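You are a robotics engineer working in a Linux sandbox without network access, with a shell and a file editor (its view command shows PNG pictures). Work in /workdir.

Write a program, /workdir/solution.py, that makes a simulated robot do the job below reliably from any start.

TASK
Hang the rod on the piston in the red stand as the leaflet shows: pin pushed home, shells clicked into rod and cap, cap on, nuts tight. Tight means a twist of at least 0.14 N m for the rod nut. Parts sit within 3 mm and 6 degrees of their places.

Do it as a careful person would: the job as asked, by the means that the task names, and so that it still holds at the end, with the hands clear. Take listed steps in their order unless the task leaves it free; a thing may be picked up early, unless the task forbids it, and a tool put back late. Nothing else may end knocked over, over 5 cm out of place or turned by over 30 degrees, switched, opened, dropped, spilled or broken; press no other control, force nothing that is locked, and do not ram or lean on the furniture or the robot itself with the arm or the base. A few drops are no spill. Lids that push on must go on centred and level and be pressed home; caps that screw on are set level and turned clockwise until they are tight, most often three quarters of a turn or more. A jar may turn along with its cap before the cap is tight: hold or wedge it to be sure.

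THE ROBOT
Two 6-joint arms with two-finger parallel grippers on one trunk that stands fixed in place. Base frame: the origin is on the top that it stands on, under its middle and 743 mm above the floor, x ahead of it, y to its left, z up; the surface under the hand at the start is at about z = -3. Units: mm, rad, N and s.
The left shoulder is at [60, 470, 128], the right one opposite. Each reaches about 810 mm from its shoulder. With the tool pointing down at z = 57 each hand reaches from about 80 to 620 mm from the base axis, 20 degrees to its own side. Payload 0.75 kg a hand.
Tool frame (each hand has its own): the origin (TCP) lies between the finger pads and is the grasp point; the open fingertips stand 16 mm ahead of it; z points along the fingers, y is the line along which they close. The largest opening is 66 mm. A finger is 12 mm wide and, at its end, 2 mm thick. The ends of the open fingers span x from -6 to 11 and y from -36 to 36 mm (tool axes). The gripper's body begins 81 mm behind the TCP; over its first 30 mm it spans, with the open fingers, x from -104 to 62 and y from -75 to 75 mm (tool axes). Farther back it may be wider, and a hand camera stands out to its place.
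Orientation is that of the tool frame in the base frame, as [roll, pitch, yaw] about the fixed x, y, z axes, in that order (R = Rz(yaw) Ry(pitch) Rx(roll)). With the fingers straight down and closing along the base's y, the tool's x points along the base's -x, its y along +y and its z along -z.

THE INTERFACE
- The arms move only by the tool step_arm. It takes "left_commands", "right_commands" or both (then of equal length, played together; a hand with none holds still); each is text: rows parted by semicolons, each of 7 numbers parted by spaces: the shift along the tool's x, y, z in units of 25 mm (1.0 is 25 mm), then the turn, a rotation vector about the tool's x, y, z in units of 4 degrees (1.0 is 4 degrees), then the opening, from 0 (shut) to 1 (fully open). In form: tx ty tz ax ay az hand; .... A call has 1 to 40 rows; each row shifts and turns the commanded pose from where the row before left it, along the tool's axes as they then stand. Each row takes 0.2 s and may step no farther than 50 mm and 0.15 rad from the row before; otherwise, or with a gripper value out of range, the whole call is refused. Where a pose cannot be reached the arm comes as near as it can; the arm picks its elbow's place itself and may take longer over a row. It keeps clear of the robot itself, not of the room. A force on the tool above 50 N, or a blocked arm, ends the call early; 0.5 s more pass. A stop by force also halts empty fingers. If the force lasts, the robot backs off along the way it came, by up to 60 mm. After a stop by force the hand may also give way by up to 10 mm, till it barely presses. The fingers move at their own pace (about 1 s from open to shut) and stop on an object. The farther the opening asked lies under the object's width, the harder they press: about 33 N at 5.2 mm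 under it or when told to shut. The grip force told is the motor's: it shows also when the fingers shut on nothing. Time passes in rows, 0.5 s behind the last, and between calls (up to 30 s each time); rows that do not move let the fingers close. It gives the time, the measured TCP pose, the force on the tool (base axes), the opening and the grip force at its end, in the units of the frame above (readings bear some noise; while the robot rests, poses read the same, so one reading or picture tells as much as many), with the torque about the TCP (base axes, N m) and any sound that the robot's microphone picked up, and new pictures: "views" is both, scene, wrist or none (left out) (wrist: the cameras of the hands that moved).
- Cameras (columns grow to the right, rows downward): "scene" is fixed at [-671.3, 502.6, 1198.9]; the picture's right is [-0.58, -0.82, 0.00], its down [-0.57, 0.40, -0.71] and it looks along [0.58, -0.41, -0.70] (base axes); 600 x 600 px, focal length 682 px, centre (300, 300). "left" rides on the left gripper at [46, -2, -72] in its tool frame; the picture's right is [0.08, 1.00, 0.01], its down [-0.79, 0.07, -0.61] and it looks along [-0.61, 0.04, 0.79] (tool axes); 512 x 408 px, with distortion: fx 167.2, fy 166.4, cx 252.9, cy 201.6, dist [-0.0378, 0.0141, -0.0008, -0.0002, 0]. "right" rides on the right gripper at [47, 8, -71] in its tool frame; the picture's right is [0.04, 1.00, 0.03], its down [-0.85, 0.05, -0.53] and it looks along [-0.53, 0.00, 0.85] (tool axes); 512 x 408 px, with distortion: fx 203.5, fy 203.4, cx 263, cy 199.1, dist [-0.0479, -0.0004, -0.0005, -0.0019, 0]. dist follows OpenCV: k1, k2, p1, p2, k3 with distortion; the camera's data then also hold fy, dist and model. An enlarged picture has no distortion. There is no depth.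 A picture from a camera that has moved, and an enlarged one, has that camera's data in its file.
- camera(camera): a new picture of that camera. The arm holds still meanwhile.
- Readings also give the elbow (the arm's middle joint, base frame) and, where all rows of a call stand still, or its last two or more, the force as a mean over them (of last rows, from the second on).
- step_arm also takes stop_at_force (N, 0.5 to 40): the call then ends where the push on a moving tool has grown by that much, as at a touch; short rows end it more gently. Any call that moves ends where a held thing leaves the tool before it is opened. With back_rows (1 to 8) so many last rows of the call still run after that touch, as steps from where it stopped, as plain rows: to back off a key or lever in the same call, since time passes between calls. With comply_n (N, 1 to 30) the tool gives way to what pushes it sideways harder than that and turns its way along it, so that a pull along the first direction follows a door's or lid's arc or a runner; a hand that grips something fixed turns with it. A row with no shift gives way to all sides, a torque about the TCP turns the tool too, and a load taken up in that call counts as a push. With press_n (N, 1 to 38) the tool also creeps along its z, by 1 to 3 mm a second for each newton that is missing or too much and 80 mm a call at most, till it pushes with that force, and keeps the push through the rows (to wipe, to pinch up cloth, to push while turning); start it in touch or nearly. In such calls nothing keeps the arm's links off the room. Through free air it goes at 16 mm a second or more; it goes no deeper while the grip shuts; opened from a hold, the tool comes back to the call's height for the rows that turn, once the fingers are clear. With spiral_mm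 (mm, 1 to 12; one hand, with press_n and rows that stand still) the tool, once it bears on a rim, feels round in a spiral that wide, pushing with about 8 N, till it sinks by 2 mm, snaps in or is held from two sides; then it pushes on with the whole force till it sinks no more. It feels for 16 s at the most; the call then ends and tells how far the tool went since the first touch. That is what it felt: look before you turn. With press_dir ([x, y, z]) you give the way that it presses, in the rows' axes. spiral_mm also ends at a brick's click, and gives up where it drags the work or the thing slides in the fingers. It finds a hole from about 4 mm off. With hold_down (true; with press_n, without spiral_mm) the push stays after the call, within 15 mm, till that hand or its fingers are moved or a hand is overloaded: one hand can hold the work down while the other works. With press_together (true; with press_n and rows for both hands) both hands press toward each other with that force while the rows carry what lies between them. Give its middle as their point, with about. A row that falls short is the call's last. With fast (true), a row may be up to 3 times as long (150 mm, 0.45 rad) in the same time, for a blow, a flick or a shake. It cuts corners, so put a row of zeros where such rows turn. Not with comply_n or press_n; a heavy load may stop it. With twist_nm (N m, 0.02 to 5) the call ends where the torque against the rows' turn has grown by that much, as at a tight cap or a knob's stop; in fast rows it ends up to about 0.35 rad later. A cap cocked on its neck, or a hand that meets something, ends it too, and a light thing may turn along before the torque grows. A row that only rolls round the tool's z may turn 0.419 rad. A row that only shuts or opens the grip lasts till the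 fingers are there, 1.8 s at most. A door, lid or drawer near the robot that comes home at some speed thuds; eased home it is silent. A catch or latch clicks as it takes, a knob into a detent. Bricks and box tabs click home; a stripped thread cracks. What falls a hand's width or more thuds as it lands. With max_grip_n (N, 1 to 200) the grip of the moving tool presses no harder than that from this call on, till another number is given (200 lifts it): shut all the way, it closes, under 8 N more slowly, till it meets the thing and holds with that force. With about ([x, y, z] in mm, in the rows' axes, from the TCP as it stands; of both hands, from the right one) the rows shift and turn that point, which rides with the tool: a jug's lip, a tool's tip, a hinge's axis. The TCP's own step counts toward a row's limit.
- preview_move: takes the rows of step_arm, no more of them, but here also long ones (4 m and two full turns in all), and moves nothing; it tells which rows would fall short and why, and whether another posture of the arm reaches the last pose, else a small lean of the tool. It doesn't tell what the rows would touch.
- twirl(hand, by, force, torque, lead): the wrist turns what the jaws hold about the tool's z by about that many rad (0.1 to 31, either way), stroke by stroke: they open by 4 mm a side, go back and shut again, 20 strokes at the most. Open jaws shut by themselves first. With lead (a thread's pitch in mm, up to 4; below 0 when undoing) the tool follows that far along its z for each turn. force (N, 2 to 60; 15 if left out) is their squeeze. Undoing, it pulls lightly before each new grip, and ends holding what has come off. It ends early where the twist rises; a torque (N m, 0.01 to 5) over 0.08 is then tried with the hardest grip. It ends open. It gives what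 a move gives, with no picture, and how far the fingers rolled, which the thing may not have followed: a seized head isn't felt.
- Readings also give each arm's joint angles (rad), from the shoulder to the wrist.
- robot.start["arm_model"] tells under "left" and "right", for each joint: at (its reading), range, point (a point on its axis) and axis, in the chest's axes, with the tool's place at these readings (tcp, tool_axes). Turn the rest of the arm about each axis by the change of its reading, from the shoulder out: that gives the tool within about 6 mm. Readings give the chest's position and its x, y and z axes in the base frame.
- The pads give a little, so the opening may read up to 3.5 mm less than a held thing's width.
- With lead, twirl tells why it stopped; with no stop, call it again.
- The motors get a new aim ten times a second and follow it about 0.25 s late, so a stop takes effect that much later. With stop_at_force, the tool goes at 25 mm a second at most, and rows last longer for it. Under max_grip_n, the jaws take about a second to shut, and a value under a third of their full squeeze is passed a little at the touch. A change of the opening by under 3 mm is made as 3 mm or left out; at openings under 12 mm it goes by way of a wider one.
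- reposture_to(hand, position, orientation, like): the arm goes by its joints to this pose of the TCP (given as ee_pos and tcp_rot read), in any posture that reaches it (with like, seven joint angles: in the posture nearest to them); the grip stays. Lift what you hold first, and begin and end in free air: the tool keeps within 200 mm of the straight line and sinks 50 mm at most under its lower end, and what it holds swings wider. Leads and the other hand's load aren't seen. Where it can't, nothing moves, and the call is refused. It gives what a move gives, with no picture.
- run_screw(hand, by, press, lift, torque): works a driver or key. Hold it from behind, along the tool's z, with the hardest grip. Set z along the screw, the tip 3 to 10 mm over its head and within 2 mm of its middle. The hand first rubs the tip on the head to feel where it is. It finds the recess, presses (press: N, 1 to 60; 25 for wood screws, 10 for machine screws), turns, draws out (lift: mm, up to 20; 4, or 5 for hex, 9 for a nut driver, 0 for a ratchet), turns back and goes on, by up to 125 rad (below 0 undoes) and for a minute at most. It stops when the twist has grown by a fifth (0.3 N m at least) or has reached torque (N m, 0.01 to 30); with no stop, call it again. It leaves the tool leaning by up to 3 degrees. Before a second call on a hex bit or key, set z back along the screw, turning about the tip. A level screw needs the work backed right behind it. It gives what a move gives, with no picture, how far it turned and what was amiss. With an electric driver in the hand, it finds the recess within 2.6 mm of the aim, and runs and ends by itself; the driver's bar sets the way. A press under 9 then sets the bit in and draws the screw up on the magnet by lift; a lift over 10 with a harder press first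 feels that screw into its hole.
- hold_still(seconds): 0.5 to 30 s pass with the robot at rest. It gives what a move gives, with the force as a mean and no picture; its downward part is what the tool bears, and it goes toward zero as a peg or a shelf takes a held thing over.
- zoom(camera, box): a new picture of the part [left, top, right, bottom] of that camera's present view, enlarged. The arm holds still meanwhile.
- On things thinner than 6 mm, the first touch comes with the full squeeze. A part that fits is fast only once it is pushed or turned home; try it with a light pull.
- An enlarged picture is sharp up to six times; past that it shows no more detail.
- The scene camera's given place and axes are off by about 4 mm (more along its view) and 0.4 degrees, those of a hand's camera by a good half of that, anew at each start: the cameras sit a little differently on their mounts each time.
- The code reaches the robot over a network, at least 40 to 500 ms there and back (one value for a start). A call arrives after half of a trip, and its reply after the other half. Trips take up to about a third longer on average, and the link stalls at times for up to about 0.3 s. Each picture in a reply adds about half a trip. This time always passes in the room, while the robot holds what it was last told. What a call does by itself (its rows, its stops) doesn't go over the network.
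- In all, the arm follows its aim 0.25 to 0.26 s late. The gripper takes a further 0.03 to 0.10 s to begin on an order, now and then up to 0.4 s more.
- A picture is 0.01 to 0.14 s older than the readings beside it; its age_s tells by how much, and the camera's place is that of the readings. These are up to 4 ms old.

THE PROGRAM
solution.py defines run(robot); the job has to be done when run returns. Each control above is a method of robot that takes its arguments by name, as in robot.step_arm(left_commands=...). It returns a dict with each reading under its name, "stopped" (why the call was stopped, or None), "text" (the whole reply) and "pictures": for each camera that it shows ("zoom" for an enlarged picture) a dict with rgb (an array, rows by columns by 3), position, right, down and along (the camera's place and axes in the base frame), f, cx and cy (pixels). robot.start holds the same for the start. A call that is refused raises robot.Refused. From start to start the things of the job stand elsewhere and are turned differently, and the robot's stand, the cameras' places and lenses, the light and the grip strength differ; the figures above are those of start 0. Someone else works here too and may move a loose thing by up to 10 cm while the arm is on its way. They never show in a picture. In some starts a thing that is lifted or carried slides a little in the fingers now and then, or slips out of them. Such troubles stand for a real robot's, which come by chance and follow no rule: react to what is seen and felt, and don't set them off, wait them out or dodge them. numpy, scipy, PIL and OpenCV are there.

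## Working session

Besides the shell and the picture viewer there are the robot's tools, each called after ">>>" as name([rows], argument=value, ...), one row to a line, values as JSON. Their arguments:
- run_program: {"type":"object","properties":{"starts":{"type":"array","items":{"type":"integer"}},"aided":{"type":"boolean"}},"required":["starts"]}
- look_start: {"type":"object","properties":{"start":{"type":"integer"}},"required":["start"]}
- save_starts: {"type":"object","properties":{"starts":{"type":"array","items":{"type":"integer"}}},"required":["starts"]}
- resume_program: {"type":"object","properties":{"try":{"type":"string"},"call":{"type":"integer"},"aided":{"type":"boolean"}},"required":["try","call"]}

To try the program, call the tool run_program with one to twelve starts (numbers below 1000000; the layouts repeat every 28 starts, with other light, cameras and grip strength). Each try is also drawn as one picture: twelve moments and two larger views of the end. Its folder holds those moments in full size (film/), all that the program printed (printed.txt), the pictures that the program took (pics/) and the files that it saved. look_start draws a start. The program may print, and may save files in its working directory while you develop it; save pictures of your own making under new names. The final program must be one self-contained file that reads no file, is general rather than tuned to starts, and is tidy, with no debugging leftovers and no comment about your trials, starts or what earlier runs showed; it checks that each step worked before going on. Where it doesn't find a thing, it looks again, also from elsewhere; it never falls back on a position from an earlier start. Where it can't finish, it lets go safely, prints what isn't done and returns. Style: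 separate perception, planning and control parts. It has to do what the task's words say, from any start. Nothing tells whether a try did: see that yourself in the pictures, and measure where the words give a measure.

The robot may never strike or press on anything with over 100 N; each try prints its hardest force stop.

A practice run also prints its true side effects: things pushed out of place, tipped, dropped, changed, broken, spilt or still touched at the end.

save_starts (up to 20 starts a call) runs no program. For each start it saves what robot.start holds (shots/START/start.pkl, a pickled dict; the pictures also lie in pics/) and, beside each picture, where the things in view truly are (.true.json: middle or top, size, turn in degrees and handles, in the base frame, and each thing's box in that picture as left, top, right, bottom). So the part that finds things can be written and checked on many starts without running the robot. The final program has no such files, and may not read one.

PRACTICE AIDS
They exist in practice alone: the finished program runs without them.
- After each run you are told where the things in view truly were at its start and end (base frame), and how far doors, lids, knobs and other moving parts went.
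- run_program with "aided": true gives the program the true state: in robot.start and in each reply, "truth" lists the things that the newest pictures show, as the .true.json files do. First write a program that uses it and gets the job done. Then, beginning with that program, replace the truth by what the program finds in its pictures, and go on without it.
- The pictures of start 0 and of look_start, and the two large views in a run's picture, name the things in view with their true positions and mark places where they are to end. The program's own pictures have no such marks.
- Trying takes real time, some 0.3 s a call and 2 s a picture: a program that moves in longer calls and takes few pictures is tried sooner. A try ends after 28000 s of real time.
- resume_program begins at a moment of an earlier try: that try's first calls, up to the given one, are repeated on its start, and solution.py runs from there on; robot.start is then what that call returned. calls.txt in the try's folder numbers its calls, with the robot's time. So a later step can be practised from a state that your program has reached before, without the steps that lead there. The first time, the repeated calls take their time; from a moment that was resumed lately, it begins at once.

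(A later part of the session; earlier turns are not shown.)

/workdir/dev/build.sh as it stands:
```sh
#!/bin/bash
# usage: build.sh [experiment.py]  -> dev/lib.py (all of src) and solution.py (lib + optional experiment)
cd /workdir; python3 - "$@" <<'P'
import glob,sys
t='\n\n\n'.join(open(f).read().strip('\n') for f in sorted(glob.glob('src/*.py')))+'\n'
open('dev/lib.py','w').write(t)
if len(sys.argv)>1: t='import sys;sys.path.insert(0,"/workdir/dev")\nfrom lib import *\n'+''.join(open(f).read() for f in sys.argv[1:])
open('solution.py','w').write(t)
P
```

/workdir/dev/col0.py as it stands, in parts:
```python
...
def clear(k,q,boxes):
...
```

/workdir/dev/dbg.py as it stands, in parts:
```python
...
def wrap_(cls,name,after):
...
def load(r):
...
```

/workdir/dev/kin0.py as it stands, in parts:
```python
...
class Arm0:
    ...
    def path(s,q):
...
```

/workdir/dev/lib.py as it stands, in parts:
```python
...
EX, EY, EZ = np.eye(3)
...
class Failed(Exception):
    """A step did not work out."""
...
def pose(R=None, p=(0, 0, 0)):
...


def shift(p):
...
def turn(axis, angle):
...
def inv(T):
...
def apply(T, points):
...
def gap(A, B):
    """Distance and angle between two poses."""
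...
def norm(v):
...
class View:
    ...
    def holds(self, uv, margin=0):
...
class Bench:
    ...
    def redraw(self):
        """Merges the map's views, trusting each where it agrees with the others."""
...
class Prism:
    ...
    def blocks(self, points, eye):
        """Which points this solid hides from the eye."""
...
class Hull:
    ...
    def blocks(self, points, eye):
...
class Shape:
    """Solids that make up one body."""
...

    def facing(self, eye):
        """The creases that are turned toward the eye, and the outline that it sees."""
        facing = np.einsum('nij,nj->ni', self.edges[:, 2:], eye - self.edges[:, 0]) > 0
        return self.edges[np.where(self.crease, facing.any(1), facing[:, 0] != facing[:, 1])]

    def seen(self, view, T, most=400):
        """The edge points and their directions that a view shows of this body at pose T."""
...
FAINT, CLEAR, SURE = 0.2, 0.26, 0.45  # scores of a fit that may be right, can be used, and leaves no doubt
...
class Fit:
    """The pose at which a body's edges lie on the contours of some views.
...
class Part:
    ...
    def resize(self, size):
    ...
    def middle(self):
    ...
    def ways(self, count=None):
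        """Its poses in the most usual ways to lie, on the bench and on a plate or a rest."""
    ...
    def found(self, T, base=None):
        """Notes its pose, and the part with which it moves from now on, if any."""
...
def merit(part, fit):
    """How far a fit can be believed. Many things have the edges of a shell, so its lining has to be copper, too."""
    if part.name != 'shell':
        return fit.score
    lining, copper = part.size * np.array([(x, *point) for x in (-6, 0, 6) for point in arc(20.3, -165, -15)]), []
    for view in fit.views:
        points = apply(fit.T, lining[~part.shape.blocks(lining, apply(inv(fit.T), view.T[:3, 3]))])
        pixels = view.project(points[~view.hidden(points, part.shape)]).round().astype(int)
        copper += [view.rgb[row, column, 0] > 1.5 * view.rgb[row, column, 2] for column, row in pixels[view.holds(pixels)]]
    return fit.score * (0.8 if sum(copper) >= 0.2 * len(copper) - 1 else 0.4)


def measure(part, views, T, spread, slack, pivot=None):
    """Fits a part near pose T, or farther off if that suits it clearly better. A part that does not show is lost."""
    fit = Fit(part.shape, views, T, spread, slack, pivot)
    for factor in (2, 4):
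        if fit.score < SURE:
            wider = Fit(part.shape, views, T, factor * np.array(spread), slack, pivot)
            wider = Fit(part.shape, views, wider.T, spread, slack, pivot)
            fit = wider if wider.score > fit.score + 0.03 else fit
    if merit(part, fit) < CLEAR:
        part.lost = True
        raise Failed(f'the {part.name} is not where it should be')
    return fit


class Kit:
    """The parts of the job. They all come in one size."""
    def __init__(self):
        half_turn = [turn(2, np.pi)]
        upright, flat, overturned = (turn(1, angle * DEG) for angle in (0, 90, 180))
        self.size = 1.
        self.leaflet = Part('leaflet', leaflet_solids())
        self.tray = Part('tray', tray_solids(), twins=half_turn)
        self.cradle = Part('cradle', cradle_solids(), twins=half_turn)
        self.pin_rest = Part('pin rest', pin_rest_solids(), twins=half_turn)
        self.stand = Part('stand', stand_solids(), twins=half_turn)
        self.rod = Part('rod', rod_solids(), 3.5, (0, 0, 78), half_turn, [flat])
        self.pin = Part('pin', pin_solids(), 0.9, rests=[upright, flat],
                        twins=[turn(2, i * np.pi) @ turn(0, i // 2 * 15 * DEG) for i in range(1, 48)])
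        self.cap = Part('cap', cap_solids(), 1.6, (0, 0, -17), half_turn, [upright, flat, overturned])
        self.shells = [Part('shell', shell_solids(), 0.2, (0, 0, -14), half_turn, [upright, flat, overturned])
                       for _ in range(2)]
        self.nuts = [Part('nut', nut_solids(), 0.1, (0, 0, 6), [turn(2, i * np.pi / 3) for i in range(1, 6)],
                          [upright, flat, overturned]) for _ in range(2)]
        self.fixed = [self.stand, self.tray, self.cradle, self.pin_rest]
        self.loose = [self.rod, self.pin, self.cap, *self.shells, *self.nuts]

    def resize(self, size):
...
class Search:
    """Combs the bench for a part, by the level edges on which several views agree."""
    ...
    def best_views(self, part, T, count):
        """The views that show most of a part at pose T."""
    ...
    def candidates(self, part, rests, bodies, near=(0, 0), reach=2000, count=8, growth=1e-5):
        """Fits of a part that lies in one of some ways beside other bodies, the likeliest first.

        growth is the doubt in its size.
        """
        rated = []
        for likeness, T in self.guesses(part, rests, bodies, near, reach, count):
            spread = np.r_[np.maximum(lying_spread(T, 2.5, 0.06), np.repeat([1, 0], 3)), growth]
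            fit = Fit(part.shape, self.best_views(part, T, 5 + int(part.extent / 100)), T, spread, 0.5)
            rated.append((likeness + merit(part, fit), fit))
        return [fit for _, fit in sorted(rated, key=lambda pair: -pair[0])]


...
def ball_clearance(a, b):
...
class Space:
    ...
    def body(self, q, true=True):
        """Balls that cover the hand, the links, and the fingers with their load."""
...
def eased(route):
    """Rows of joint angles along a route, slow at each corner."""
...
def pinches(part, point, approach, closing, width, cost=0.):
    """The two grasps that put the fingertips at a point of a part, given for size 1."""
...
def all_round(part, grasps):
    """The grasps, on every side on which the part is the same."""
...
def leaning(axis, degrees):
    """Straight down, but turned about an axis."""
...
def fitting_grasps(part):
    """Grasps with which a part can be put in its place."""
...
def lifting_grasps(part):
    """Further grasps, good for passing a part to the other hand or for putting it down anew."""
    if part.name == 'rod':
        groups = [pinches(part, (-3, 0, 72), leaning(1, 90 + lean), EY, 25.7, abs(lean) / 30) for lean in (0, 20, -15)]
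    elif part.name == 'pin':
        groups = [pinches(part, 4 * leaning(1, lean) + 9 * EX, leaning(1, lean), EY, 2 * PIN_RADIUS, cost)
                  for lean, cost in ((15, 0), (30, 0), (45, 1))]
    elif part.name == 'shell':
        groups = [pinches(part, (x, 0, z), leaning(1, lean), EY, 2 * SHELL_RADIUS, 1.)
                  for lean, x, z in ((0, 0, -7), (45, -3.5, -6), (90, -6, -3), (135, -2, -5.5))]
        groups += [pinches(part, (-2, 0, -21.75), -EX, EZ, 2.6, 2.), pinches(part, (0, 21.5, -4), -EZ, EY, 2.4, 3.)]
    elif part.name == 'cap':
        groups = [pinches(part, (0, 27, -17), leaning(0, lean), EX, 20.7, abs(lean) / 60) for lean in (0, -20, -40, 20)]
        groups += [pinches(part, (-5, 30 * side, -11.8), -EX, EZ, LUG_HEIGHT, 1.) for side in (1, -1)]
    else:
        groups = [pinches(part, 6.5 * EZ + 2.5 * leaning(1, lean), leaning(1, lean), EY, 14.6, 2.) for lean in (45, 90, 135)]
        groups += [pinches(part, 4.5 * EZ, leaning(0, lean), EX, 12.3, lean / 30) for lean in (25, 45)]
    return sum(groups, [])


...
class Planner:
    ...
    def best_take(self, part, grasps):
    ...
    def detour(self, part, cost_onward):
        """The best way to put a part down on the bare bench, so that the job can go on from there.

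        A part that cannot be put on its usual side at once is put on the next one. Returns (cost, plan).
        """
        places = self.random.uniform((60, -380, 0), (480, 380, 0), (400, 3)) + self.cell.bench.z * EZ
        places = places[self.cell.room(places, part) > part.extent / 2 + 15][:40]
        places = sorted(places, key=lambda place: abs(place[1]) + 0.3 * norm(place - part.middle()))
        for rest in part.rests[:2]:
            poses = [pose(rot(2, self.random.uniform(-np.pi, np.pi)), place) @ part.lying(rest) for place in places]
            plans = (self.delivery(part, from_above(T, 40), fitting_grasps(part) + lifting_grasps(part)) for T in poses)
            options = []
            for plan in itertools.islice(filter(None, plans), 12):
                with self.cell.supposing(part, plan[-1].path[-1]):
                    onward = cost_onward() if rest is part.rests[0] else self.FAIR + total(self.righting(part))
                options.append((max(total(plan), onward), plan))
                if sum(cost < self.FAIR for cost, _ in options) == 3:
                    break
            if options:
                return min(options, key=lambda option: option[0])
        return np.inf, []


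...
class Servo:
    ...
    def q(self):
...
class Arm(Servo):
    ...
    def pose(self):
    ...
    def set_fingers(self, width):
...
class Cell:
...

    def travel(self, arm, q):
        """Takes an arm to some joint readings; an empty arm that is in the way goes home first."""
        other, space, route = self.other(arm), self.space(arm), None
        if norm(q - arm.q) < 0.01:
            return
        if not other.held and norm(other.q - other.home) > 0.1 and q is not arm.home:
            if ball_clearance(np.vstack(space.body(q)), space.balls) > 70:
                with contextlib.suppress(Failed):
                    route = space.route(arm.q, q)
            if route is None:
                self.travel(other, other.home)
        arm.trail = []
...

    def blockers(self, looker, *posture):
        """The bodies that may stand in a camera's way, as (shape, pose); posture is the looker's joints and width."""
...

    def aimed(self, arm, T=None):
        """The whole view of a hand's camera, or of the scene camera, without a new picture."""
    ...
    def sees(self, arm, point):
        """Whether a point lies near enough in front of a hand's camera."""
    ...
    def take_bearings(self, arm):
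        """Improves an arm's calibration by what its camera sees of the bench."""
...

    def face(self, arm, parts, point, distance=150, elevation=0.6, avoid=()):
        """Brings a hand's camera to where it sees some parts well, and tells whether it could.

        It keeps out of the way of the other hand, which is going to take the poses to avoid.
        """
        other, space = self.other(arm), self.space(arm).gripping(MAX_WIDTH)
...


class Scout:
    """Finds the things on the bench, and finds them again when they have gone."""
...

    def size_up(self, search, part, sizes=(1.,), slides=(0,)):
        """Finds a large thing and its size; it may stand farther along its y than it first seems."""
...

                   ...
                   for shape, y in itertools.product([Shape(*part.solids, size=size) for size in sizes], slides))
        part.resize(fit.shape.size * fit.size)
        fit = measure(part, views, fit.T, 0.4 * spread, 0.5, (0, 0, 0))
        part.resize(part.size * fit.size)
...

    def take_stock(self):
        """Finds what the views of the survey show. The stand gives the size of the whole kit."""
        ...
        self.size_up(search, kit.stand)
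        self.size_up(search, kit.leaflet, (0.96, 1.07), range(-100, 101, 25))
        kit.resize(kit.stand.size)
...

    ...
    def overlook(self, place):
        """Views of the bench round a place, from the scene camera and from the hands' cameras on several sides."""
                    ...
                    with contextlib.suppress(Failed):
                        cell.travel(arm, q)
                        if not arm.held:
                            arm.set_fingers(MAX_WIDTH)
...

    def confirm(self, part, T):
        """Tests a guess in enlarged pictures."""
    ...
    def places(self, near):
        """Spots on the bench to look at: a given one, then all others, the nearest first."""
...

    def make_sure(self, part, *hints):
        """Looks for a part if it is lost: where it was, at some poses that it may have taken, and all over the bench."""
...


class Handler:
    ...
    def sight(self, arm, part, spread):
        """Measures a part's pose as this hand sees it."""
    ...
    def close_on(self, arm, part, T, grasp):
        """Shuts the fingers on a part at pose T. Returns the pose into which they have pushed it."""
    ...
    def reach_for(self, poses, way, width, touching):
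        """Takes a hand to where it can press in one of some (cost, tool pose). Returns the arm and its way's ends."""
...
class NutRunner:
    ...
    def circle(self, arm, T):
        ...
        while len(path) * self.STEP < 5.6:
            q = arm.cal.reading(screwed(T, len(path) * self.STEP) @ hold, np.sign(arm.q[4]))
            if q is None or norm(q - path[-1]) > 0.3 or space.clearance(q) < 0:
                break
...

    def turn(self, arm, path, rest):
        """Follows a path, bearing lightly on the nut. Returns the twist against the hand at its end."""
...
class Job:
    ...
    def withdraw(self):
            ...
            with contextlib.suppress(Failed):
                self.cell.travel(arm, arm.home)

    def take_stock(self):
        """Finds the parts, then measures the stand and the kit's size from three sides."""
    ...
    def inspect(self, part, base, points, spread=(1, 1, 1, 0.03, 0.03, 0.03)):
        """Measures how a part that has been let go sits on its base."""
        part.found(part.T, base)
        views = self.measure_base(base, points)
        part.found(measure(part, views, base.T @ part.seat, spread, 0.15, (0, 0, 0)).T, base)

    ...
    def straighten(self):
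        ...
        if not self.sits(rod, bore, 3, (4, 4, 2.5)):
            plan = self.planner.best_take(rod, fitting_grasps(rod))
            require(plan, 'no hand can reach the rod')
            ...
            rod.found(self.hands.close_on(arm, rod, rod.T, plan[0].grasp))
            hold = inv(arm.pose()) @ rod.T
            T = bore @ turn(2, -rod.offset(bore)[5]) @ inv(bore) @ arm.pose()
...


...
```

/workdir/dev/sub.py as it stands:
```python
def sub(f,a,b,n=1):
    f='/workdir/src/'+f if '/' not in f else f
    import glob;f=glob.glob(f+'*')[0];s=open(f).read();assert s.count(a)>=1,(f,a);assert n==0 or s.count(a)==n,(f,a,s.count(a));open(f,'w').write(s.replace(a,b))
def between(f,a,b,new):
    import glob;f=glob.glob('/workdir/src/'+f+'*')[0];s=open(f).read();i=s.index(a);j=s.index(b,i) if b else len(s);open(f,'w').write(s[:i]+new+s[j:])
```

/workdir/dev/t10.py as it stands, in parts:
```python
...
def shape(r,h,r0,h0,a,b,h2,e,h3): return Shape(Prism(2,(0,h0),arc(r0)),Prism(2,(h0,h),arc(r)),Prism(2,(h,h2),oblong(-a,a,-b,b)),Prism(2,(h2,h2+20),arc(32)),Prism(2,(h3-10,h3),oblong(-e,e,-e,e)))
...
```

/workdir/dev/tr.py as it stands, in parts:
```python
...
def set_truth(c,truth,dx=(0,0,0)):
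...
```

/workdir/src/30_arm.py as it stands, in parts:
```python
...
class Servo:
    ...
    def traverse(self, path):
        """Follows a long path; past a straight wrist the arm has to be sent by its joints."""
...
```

```bash
cd /workdir/dev; cat > /tmp/p.py <<'E'
from sub import *
# --- shapes: containment
sub('11','''    def facing(self, eye):''','''    def holds(self, points):
        """Which points lie inside."""
        return np.all([self.blocks(points, 1000 * side * axis) for side in (1, -1) for axis in np.eye(3)], axis=0)

    def facing(self, eye):''')
# --- merit
sub('13','''    return fit.score * (0.8 if sum(copper) >= 0.2 * len(copper) - 1 else 0.4)''',
'''    return fit.score * (0.7 if len(copper) < 8 else 1 if np.mean(copper) > 0.2 else 0.4)''')
sub('13','''half_turn, [upright, flat, overturned])
        self.shells''','''half_turn, [upright, flat, overturned, turn(0, np.pi / 2)])
        self.shells''')
# --- grasps
sub('23','''        groups += [pinches(part, 4.5 * EZ, leaning(0, lean), EX, 12.3, lean / 30) for lean in (25, 45)]
''','''        groups += [pinches(part, 4.5 * EZ, R @ leaning(0, lean), R[:, 0], 13.8, lean / 30)
                   for lean in (15, 40, 55) for R in (rot(2, angle * DEG) for angle in (0, 15, 30, 45))]
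''')
# --- cell
between('32','    def travel(self, arm, q):','    def blockers(','''    def travel(self, arm, q, room=70):
        """Takes an arm to some joint readings.

        The other arm goes home first if it is empty and leaves no way or less room than this; with None, it stays.
        """
        other, space, route = self.other(arm), self.space(arm), None
        if norm(q - arm.q) < 0.01:
            return
        if room and not other.held and norm(other.q - other.home) > 0.1:
            if ball_clearance(np.vstack(space.body(q)), space.balls) > room:
                with contextlib.suppress(Failed):
                    route = space.route(arm.q, q)
            if route is None:
                self.travel(other, other.home, None)
        arm.trail = []
        arm.traverse(eased(route or self.space(arm).route(arm.q, q)))

''')
sub('32','''    def face(self, arm, parts, point, distance=150, elevation=0.6, avoid=()):
        """Brings a hand's camera to where it sees some parts well, and tells whether it could.

        It keeps out of the way of the other hand, which is going to take the poses to avoid.
''','''    def face(self, arm, parts, point, distance=150, elevation=0.6, avoid=()):
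        """Brings a hand's camera to where it sees some parts well, and tells whether it could.

        Given poses to avoid, it keeps out of the way of the other hand, which is about to take those.
''')
between('32','''        if options:
            self.travel(arm, min(options''',None,'''        for _, q in sorted(options, key=lambda option: option[0])[:3]:
            with contextlib.suppress(Failed):
                self.travel(arm, q, None)
                arm.set_fingers(MAX_WIDTH)
                self.take_bearings(arm)
                return True
        return False

    def expose(self, part, point):
        """Has a free hand face a point of a part, unless the cameras see enough of that part already."""
        shown = 0
        for arm in (None, *[arm for arm in self.arms if self.sees(arm, point)]):
            view = self.aimed(arm)
            view.blockers = self.blockers(arm)
            shown += len(part.shape.seen(view, part.T)[0])
        arms = sorted(self.arms, key=lambda arm: norm(arm.pose()[:3, 3] - point))
        return shown > 70 or any(self.face(arm, [part], point) for arm in arms if not arm.held)
''')
sub('36','self.cell.travel(arm, arm.home)','self.cell.travel(arm, arm.home, None)')
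sub('35','''            cell.travel(arm, q)
''','''            cell.travel(arm, q, 15)
''')
E
PYTHONPATH=.:$PYTHONPATH python3 /tmp/p.py; cd ..; grep -n "def reading" -A16 src/21_calibration.py; cat src/30_arm.py; cat dev/e11.py
```

```text
39:    def reading(self, T, bend=1, margin=0.06):
40-        """The joint readings at which the tool truly has this pose, or None."""
41-        true = self.kin.ik(inv(self.mount) @ T, bend)
42-        if not self.kin.within_limits(true, -0.1):
43-            return None
44-        q = true - self.error(true - self.x[:6] * self.SPREAD[:6])
45-        return q if self.kin.within_limits(q, margin) else None
46-
47-    def camera_misfit(self, q, camera, information):
48-        """The misfit, as a function of the unknowns, with a camera pose that was found on the bench."""
49-        axes = (self.kin.fk(q) @ self.told_seat)[:3, :3].T
50-        J = np.kron(np.eye(2), axes) @ self.kin.jacobian(q, self.told_seat[:3, 3]) * self.PLAY
51-        scatter = J @ J.T + 4 * np.linalg.inv(information.T @ information) + np.diag(np.repeat([0.1, 3e-4], 3) ** 2)
52-        weight = np.linalg.inv(np.linalg.cholesky(scatter))
53-        return lambda x, remap=np.asarray: weight @ untwist(inv(self.tool(q, x) @ self.seat(x)) @ remap(camera))
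54-
55-    def fingertip_misfit(self, seen):
# ======================================================================================
# CONTROL
# ======================================================================================

class Link:
    """The line to the robot, with its latest readings."""

    def __init__(self, robot):
        self.robot = robot
        self.readings = robot.start
        self.clicked = False  # whether a click was heard since this was last cleared

    def call(self, name, **arguments):
        try:
            reply = getattr(self.robot, name)(**arguments)
        except self.robot.Refused as refusal:
            raise Failed(f'the robot refused {name}: {refusal}') from refusal
        self.readings = {**self.readings, **reply}
        self.clicked |= any(sound in str(reply.get('heard')) for sound in ('click', 'snap'))
        return reply


class Servo:
    """Drives one arm's soft joints, making up for their sag and friction."""

    STIFFNESS = np.array([84, 250, 250, 52, 90, 20.])  # N m per rad
    JITTER = np.array([1, 1.5, 2.5, 2, 2.5, 2]) * 1e-3

    def __init__(self, link, hand):
        self.link, self.hand = link, hand
        self.kin = Kinematics(hand, link.readings)
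        self.load = (0., np.zeros(3))  # weight in N, and where it acts in the tool's frame
        self.opening = 1.
        self.command = self.q - self.sag(self.q)
        self.trust = 0.
        self.effort = 0.  # N with which the arm is pushing
        self.shunned = []  # postures in which something went wrong

    @property
    def q(self):
        return self.kin.read(self.link.readings)

    @property
    def force(self):
        return norm(self.link.readings[self.hand + '_wrist_force'])

    @property
    def width(self):
        return self.link.readings[self.hand + '_width']

    def give(self, q, force, point, torque=(0, 0, 0)):
        """How far the joints yield to a force at a point of the tool."""
        return self.kin.jacobian(q, point).T @ np.r_[np.asarray(force) / 1000, torque] / self.STIFFNESS

    def sag(self, q):
        weight, point = self.load
        return self.kin.gravity(q) * [0, 0.0023, 0.0023, 0, 0, 0] + self.give(q, -weight * EZ, point)

    def friction(self, q):
        """How far each joint trails its aim."""
        return (np.array([4.5, 2.5, 3, 3, 3, 3]) + np.abs(self.kin.gravity(q)) * [0, 1.25, 1.25, 0, 0, 0]) * 1e-3

    def commands(self, path):
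        """The commands under which the joints pass through these readings."""
        moves = np.diff([self.q, *path], axis=0)
        return [q - self.sag(q) + np.sign(move) * (self.friction(q) - self.JITTER * np.exp(-abs(move) / self.JITTER))
                for q, move in zip(path, moves)]

    def rows(self, commands):
        """The commands as (row, command) pairs, with long steps split up."""
        rows, last, before = [], self.command, self.kin.fk(self.command)
        for command in commands:
            length, angle = gap(before, self.kin.fk(command))
            for q in np.linspace(last, command, int(max(length / 45, angle / 0.14)) + 2)[1:]:
                step = untwist(inv(before) @ self.kin.fk(q)) / np.repeat([25, 4 * DEG], 3)
                rows.append((' '.join(f'{v:.5f}' for v in (*step, self.opening)), q))
                last, before = q, self.kin.fk(q)
        return rows

    def send(self, commands, rest=1, **options):
        """Plays commands, then rests for some rows."""
        rows = self.rows(list(commands) + [commands[-1] if len(commands) else self.command] * rest)
        for i in range(0, len(rows), 40):
            text = '; '.join(row for row, _ in rows[i:i + 40])
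            self.link.call('step_arm', **{self.hand + '_commands': text}, **options)
            self.command = rows[i:i + 40][-1][1]
            self.check()

    def check(self):
        """Fails if the last move ended early."""
        reply = self.link.readings
        if reply['stopped'] or 'out of reach' in reply['text']:
            self.resume()
            raise Failed(f"the {self.hand} arm stopped: {reply['stopped'] or 'out of reach'}")

    def resume(self):
        """Goes on from where the arm is, after a move that the robot ended by itself."""
        self.command, self.trust = self.q - self.sag(self.q), 0.

    def follow(self, path, rest=1):
        """Moves through free air, and learns from where the arm ends up what it was really told."""
        self.send(self.commands(path), rest)
        self.command = self.command + (self.q - path[-1]) * (1 - self.trust)
        self.trust, self.effort = 0.5, 0.

    def traverse(self, path):
        """Follows a long path; past a straight wrist the arm has to be sent by its joints."""
        for index, (straight, rows) in enumerate(itertools.groupby(path, key=lambda q: abs(q[4]) < 0.15)):
            rows = list(rows)
            if index and not straight:
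                command = rows[0] - self.sag(rows[0])
                T = self.kin.fk(command)
                self.link.call('reposture_to', hand=self.hand, position=T[:3, 3].tolist(),
                               orientation=Rotation.from_matrix(T[:3, :3]).as_euler('xyz').tolist(),
                               like=np.insert(command * self.kin.sign, 2, 0).tolist())
                self.command, self.trust = command, 0.
                self.check()
            if not straight:
                self.follow(rows)
from dbg import *
def hooks():
    lib.print=lambda *a:None
    wrap_(Job,'align',lambda j,r,n,a,b,*x,**k:log('align',a.held.name,'in',b.name,tw(inv(b.T)@a.pose()@a.hold),'w',a.width))
    wrap_(Job,'inspect',lambda j,r,n,p,b,*x,**k:log('inspect',p.name,'in',b.name,tw(p.seat)))
    wrap_(Handler,'close_on',lambda h,r,n,a,p,T,g:log('grip',p.name,a.hand,'dw',float(a.width-g.width)))
    wrap_(Handler,'relocate',lambda h,r,n,p,plan:log('RELOCATED',p.name,p.middle()))
    wrap_(Scout,'make_sure',lambda h,r,n,p,*a:n and log('REFOUND',p.name,p.middle(),p.T[2,:3]))
    wrap_(NutRunner,'look',lambda s,r,n,a,p:log('nutlook h',float(s.height(p)),'yaw',float(np.arctan2(p.seat[1,0],p.seat[0,0])/DEG%60),'rod',s.kit.rod.offset(s.kit.bore())[3:]*57.3))
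    Q=[]
    wrap_(NutRunner,'turn',lambda s,r,n,a,p,*x,**k:Q.append('%d/%.1f'%(100*r,a.width) if len(p)==1 else '%d'%(100*r)))
    wrap_(NutRunner,'stroke',lambda s,r,n,*a:(log('stroke peak',float(r),*Q),Q.clear()))
    f=Job.recover
    def recover(j,*a,**k): err();rel();return f(j,*a,**k)
    Job.recover=recover
    for cls,name in ((Search,'candidates'),(Scout,'size_up'),(Cell,'calibrate')):
        def quiet(*a,_f=getattr(cls,name),**k):
            S['quiet']+=1
            try: return _f(*a,**k)
            finally: S['quiet']-=1
        setattr(cls,name,quiet)
def run(robot):
    robot=begin(robot);hooks();done=0
    if robot.start['t']>0:
        o,name=resume(robot);done=int(name);j=Job.__new__(Job);j.cell=o.cell;j.kit=o.kit;j.hands=Handler(j.cell);j.planner,j.scout,j.runner=j.hands.planner,j.hands.scout,NutRunner(j.hands)
    else: j=Job(robot);S['cell']=j.cell
    try:
        if robot.start['t']==0: j.cell.calibrate();j.cell.truth=S.get('all');save(j,'0')
        for i,(name,f) in list(enumerate(j.steps(),1))[done:globals().get('LAST')]:
            j.attempt(f);j.cell.bench.views=[];rel();log('DONE',name);save(j,str(i))
    except Failed: j.recover(True);log('GAVE UP')
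    except Exception: err();log('CRASH')
    j.withdraw();log('END')
```

```bash
cd /workdir/dev; cat > /tmp/p.py <<'E'
from sub import *
sub('13','(0.7 if len(copper) < 8 else 1 if','(0.72 if len(copper) < 8 else 0.85 if')
sub('13','''def measure(part, views''','''def buried(fit, bodies):
    """Whether a fit reaches into other bodies, which are given as (shape, pose)."""
    points = apply(fit.T, fit.shape.edges[::3, 0])
    return np.any([shape.holds(apply(inv(T), points)) for shape, T in bodies], axis=0).mean() > 0.03


def measure(part, views''')
sub('14','rated.append((likeness + merit(part, fit), fit))','rated.append((likeness + merit(part, fit) - 0.3 * buried(fit, bodies), fit))')
between('33','    def size_up(','        part.resize(fit.shape.size','''    def size_up(self, search, part, count=1, sizes=(1.,), slides=(0,)):
        """Finds a large thing and its size from so many guesses; it may stand farther along its y than it seems."""
        def ranked(fits):
            return sorted(fits, key=lambda fit: fit.score * np.sqrt(fit.count) * (buried(fit, bodies) / 2 - 1))

        bodies, shapes = self.bodies(part), [Shape(*part.solids, size=size) for size in sizes]
        spread = np.array([3, 0.02 * part.extent, 1, 0.005, 0.005, 0.02, 0.035])
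        guesses = ranked(search.candidates(part, part.ways()[:1], bodies, growth=0.05))[:count]
        fit = ranked(Fit(shape, search.best_views(part, guess.T, 10), guess.T @ shift(y * EY), spread, 0.5, (0, 0, 0))
                     for guess, shape, y in itertools.product(guesses, shapes, slides))[0]
''')
sub('33','fit = measure(part, views, fit.T, 0.4 * spread','fit = measure(part, search.best_views(part, fit.T, 10), fit.T, 0.4 * spread')
sub('33','kit.leaflet, (0.96','kit.leaflet, 3, (0.96')
between('33','    def make_sure(',None,'''    def recall(self, part, T):
        """Tests a pose that a part is known to have been near."""
        part.T = T
        self.cell.expose(part, part.middle())
        return self.confirm(part, T)

    def comb(self, part, place):
        """Tested guesses for a part that lies near a place."""
        last, part.T, bodies = part.T, None, self.bodies(part)
        try:
            search = Search(self.cell.bench, self.overlook(place))
            fits = search.candidates(part, part.ways(), bodies, place, self.REACH, 12)
            fits = [self.confirm(part, fit.T) for fit in fits[:3] if fit.score > FAINT]
            return [fit for fit in fits if not buried(fit, bodies)]
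        finally:
            part.T = last

    def make_sure(self, part, *hints):
        """Looks for a part if it is lost: where it was, at some poses that it may have taken, and all over the bench."""
        if not part.lost:
            return
        near, part.base = (self.kit.stand if part.T is None else part).middle(), None
        guesses = [] if part.T is None else [T for T in (*hints, part.T) if norm(apply(T, part.shape.middle) - near) < 100]
        for place in self.places(near):
            fits = self.comb(part, place) + [self.recall(part, T) for T in guesses]
            best, guesses = max(fits, key=lambda fit: merit(part, fit), default=None), []
            if best and merit(part, best) > (CLEAR + SURE) / 2:
                return part.found(best.T)
        raise Failed(f'the {part.name} was not found')
''')
sub('35','''@ hold, np.sign(arm.q[4]))
            if q is None or''','''@ hold, np.sign(arm.q[4]), 0.12 if path[3:] else 0.03)
            if q is None or''')
sub('36','''        part.found(part.T, base)
        views = self.measure_base''','''        part.found(part.T, base)
        self.cell.expose(part, apply(base.T, points).mean(0))
        views = self.measure_base''')
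between('36','            plan = self.planner.best_take(rod, fitting_grasps(rod))','            hold = inv(arm.pose()) @ rod.T','''            grasps = all_round(rod, fitting_grasps(rod))
            arm, _, end = self.hands.reach_for([(grasp.cost, rod.T @ grasp.T) for grasp in grasps], 75 * EZ, 52, [rod])
            rod.found(self.hands.close_on(arm, rod, rod.T, grasps[0]._replace(T=inv(rod.T) @ end)))
''')
E
PYTHONPATH=.:$PYTHONPATH python3 /tmp/p.py; cd ..; dev/build.sh dev/e11.py; cat dev/t13.py dev/t22.py; cat dev/t17.py; ls runs/034_start68 | head -20
```

```text
from dbg import *
import tr
np.set_printoptions(precision=0)
R=[]
wrap_(Search,'candidates',lambda s,r,n,p,*a,**k:R.append((p,r)))
for n in map(int,sys.argv[1:]):
    c=tr.cal(n);c.bench.redraw();tr.set_truth(c,c.truth,c.foot[:3,3]);K=c.kit;kit=c.kit=Kit();t=time.time();R.clear();Scout(c).take_stock();out=[]
    out.append('leaf %d/%.2f st %d'%(gap(kit.leaflet.T,K.leaflet.T)[0],kit.leaflet.size-K.leaflet.size,gap(kit.stand.T,K.stand.T)[0]))
    for p,F in R[-4:]:
        tt=[q.middle() for q in K.loose+K.fixed+[K.leaflet] if q.name==p.name.replace('pin on its rest','pin') and q.T is not None];m=apply(F[0].T,p.shape.middle)
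        d=min([norm((m-x)[:2]) for x in tt],default=0)
        out.append('%s%d'%(p.name[:2],F[0].score*100)+('(%dmm)'%d if d>6 else '')+('!' if p.T is None else ''))
    print(n,'%.0fs'%(time.time()-t),'k%+.3f'%(kit.size-K.size),*out,flush=True)
    pickle.dump(kit,open(f'/tmp/kit{n}.pkl','wb'))
"""leaflet estimate against the truth, for runs"""
from dbg import *
import tr
for d in sorted(glob.glob('/workdir/runs/%s_*'%sys.argv[1])):
    c=pickle.load(open(d+'/ck_1.pkl','rb'))[0].cell;L=c.kit.leaflet
    t=[t for t in c.truth if t['name']=='leaflet'][0];p=[t for t in c.truth if t['name'].endswith('piston')][0]
    off=c.kit.stand.T[:3,3]-p['centre'];off[2]=0
    print(d[-2:],tw(inv(shift(off)@tr.truth_pose(t,1))@L.T)[[0,1,2,5]].round(),'size %.3f'%L.size,np.divide(t['size'],[412,189,260]),end=' | ')
from dbg import *
import tr
for n in map(int,sys.argv[1:]):
    c=tr.fake(n) if n<28 else tr.cal(n)
    if n>=28: c.bench.redraw();c.kit=pickle.load(open(f'/tmp/kit{n}.pkl','rb'));tr.set_truth(c,c.truth,c.foot[:3,3])
    else: c.bench.bare=np.ones(c.bench.SIZE[::-1],bool)
    j=Job.__new__(Job);j.cell=c;kit=j.kit=c.kit;j.hands=Handler(c);P=j.planner=j.hands.planner;k=kit.size;out=[];t0=time.time()
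    def arrange(p,f):
        s=''
        for _ in range(4):
            cost=f();s+='%.0f'%cost
            if cost<P.FAIR: break
            ca,plan=P.detour(p,f)
            if ca+2>=cost: s+='!';break
            s+='(%.0f)'%total(plan);p.T=plan[-1].path[-1]
        return s
    def do(p,g,T=None,base=None):
        if p.T is None: out.append(p.name[:2]+'?')
        else:
            L=[]
            def f(): L[:]=P.delivery(p,g);return total(L)
            s=arrange(p,f);out.append(p.name[:2]+s+(''.join(m.arm.hand[0] for m in L[1::2])))
        p.found(g.path[-1] if T is None else T,base)
    do(kit.rod,from_above(kit.bore(),95*k,[kit.stand]))
    g=j.pin_goal(0);tail=np.pad(apply(g.path[0],kit.pin.outline),((0,0),(0,1)));d=block_distances(np.array(c.blocks([kit.pin,kit.stand])),tail).min()
    if d<1: g=j.pin_goal(14*DEG);out.append('tilt')
    do(kit.pin,g,kit.bore())
    if kit.cap.T is None: continue
    for p in kit.loose: p.lost=p.T is None
    j.scout=type('S',(),dict(make_sure=lambda *a:0))
    do(j.choose(kit.shells,0,j.shell_goals()),j.shell_goals()[0],None,kit.rod)
    out.append('cap@'+arrange(kit.cap,j.shell_cost));do(kit.shells[1],j.shell_goals()[1],None,kit.cap)
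    do(kit.cap,from_above(kit.rod.T@kit.big_end()@turn(0,np.pi),43,[kit.rod]),None,kit.rod)
    tops=[kit.rod.T@kit.stud(s) for s in (-1,1)];G=[j.nut_goal(s) for s in (-1,1)]
    for i in (0,1):
        nut=j.choose(kit.nuts,i,G);do(nut,G[i],raised(tops[i],-9),kit.rod);m=P.stroke(c.arms,nut,[kit.rod,kit.cap])
        out.append('[%s%d c%d]'%(m[0].arm.hand[0],15*len(m[0].path)-15,m[0].grasp.cost) if m else '[none]')
    print(n,'%ds'%(time.time()-t0),*out,flush=True)
calls.txt
ck_0.key
ck_0.pkl
ck_1.key
ck_1.pkl
ck_2.key
ck_2.pkl
ck_3.key
ck_3.pkl
ck_4.key
ck_4.pkl
ck_5.key
ck_5.pkl
film
film.png
fit001.jpg
fit002.jpg
fit003.jpg
fit004.jpg
fit005.jpg
```

```bash
cd /workdir/dev; grep -n "def cal" -A6 tr.py; cat > t23.py <<'E'
"""take_stock offline from ck_0 of runs: t23.py 034_start68 ..."""
from dbg import *
import tr
np.set_printoptions(precision=0)
R=[]
wrap_(Search,'candidates',lambda s,r,n,p,*a,**k:R.append((p,r)))
for n in sys.argv[1:]:
    c=pickle.load(open(f'/workdir/runs/{n}/ck_0.pkl','rb'))[0].cell;c.bench.redraw();tr.set_truth(c,c.truth,c.foot[:3,3]);K=c.kit;kit=c.kit=Kit();t=time.time();R.clear();Scout(c).take_stock();out=[]
    out.append('leaf %d/%.2f st %d'%(gap(kit.leaflet.T,K.leaflet.T)[0],kit.leaflet.size-K.leaflet.size,gap(kit.stand.T,K.stand.T)[0]))
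    for p,F in R[2:]:
        tt=[q.middle() for q in K.loose+K.fixed+[K.leaflet] if q.name==p.name.replace('pin on its rest','pin') and q.T is not None];m=apply(F[0].T,p.shape.middle)
        d=min([norm((m-x)[:2]) for x in tt],default=0)
        out.append('%s%d'%(p.name[:2],F[0].score*100)+('(%dmm)'%d if d>6 else '')+('!' if p.T is None else ''))
    print(n[-3:],'%.0fs'%(time.time()-t),'k%+.3f'%(kit.size-K.size),*out,flush=True)
E
export OMP_NUM_THREADS=1; (python3 t23.py 034_start{68,32,35,61,67,69} > /tmp/a.txt 2>&1 &  python3 t23.py 034_start{70,71,72,73,74,75} > /tmp/b.txt 2>&1; wait); cat /tmp/a.txt /tmp/b.txt | cut -c1-200
```

```text
36:def cal(n):
37-    c=pickle.load(open(CAL[n],'rb'))[0].cell;c.kit=Kit();c.link.clicked=False
38-    for v in c.bench.views: v.offset=np.zeros(2)
39-    for a in c.arms:
40-        if len(a.cal.x)<len(Calibration.SPREAD): a.cal=Calibration(a.kin,a.cal.told_seat)
41-    if not hasattr(c,'foot'): c.foot=np.eye(4);c.find_mast();[setattr(a,'shunned',[]) for a in c.arms]
42-    return c
t68 71s k+0.004 leaf 6/-0.02 st 1 ro42 cr49 tr45 pi36 ca50 sh51 sh49 nu47 nu30
t32 72s k-0.002 leaf 7/-0.02 st 1 ro40 cr52 tr47 pi34 ca50 sh49 sh46 nu32 nu24(249mm)!
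t35 76s k+0.004 leaf 4/-0.01 st 0 ro43 cr48 tr43 pi40 ca54 sh49 sh39 nu39 nu35
t61 72s k+0.003 leaf 11/-0.01 st 2 ro42 cr46 tr38 pi35 ca46(6mm) sh42 sh46 nu36(7mm) nu31
t67 73s k-0.001 leaf 4/-0.01 st 0 ro48 cr47 tr38 pi40 ca8(531mm)! sh51 sh47 nu43 nu38
t69 72s k-0.002 leaf 8/-0.02 st 1 ro39 cr53 tr50 pi31 ca48 sh49 sh43 nu37 nu33
t70 68s k-0.001 leaf 12/-0.02 st 3 ro43 cr47 tr39 pi30 ca47 sh44(7mm) sh46(10mm) nu41(8mm) nu40(8mm)
t71 71s k-0.000 leaf 8/-0.02 st 0 ro44 cr47 tr45 pi33 ca57 sh61 sh19(29mm)! nu44 nu41
t72 73s k-0.001 leaf 6/-0.01 st 0 ro38 cr51 tr44 pi43 ca52 sh39 sh36 nu39 nu35
t73 77s k+0.000 leaf 6/-0.01 st 2 ro40 cr50 tr48 pi40 ca47 sh50 sh50 nu44 nu36
t74 68s k+0.003 leaf 7/-0.01 st 0 ro41 cr36 tr40 pi34 ca45 sh41 sh43 nu34 nu30
t75 69s k-0.002 leaf 5/-0.02 st 0 ro43 cr51 tr44 pi48 ca44 sh47 sh44 nu46 nu36
```

```bash
cd /workdir; grep -h -c REFOUND runs/034_start67/out.txt; grep -h REFOUND runs/034_start{67,71,32}/out.txt | cut -c1-120
```

```text
2
[314 583s c113] REFOUND pin [141.07 -79.68 30.89] [-0.01 0.01 1. ]
[411 829s c149] REFOUND cap [ 296.09 -227.3 5.42] [-0. 0. 1.]
[330 507s c106] REFOUND pin [157.09 -27.77 41.6 ] [ 0. -0. 1.]
[1877 3984s c604] REFOUND pin [631.48 525.04 7.87] [-0.02 -0. 1. ]
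[661 1209s c149] REFOUND nut [ 357.56 -212.51 6.56] [0.02 0. 1. ]
```

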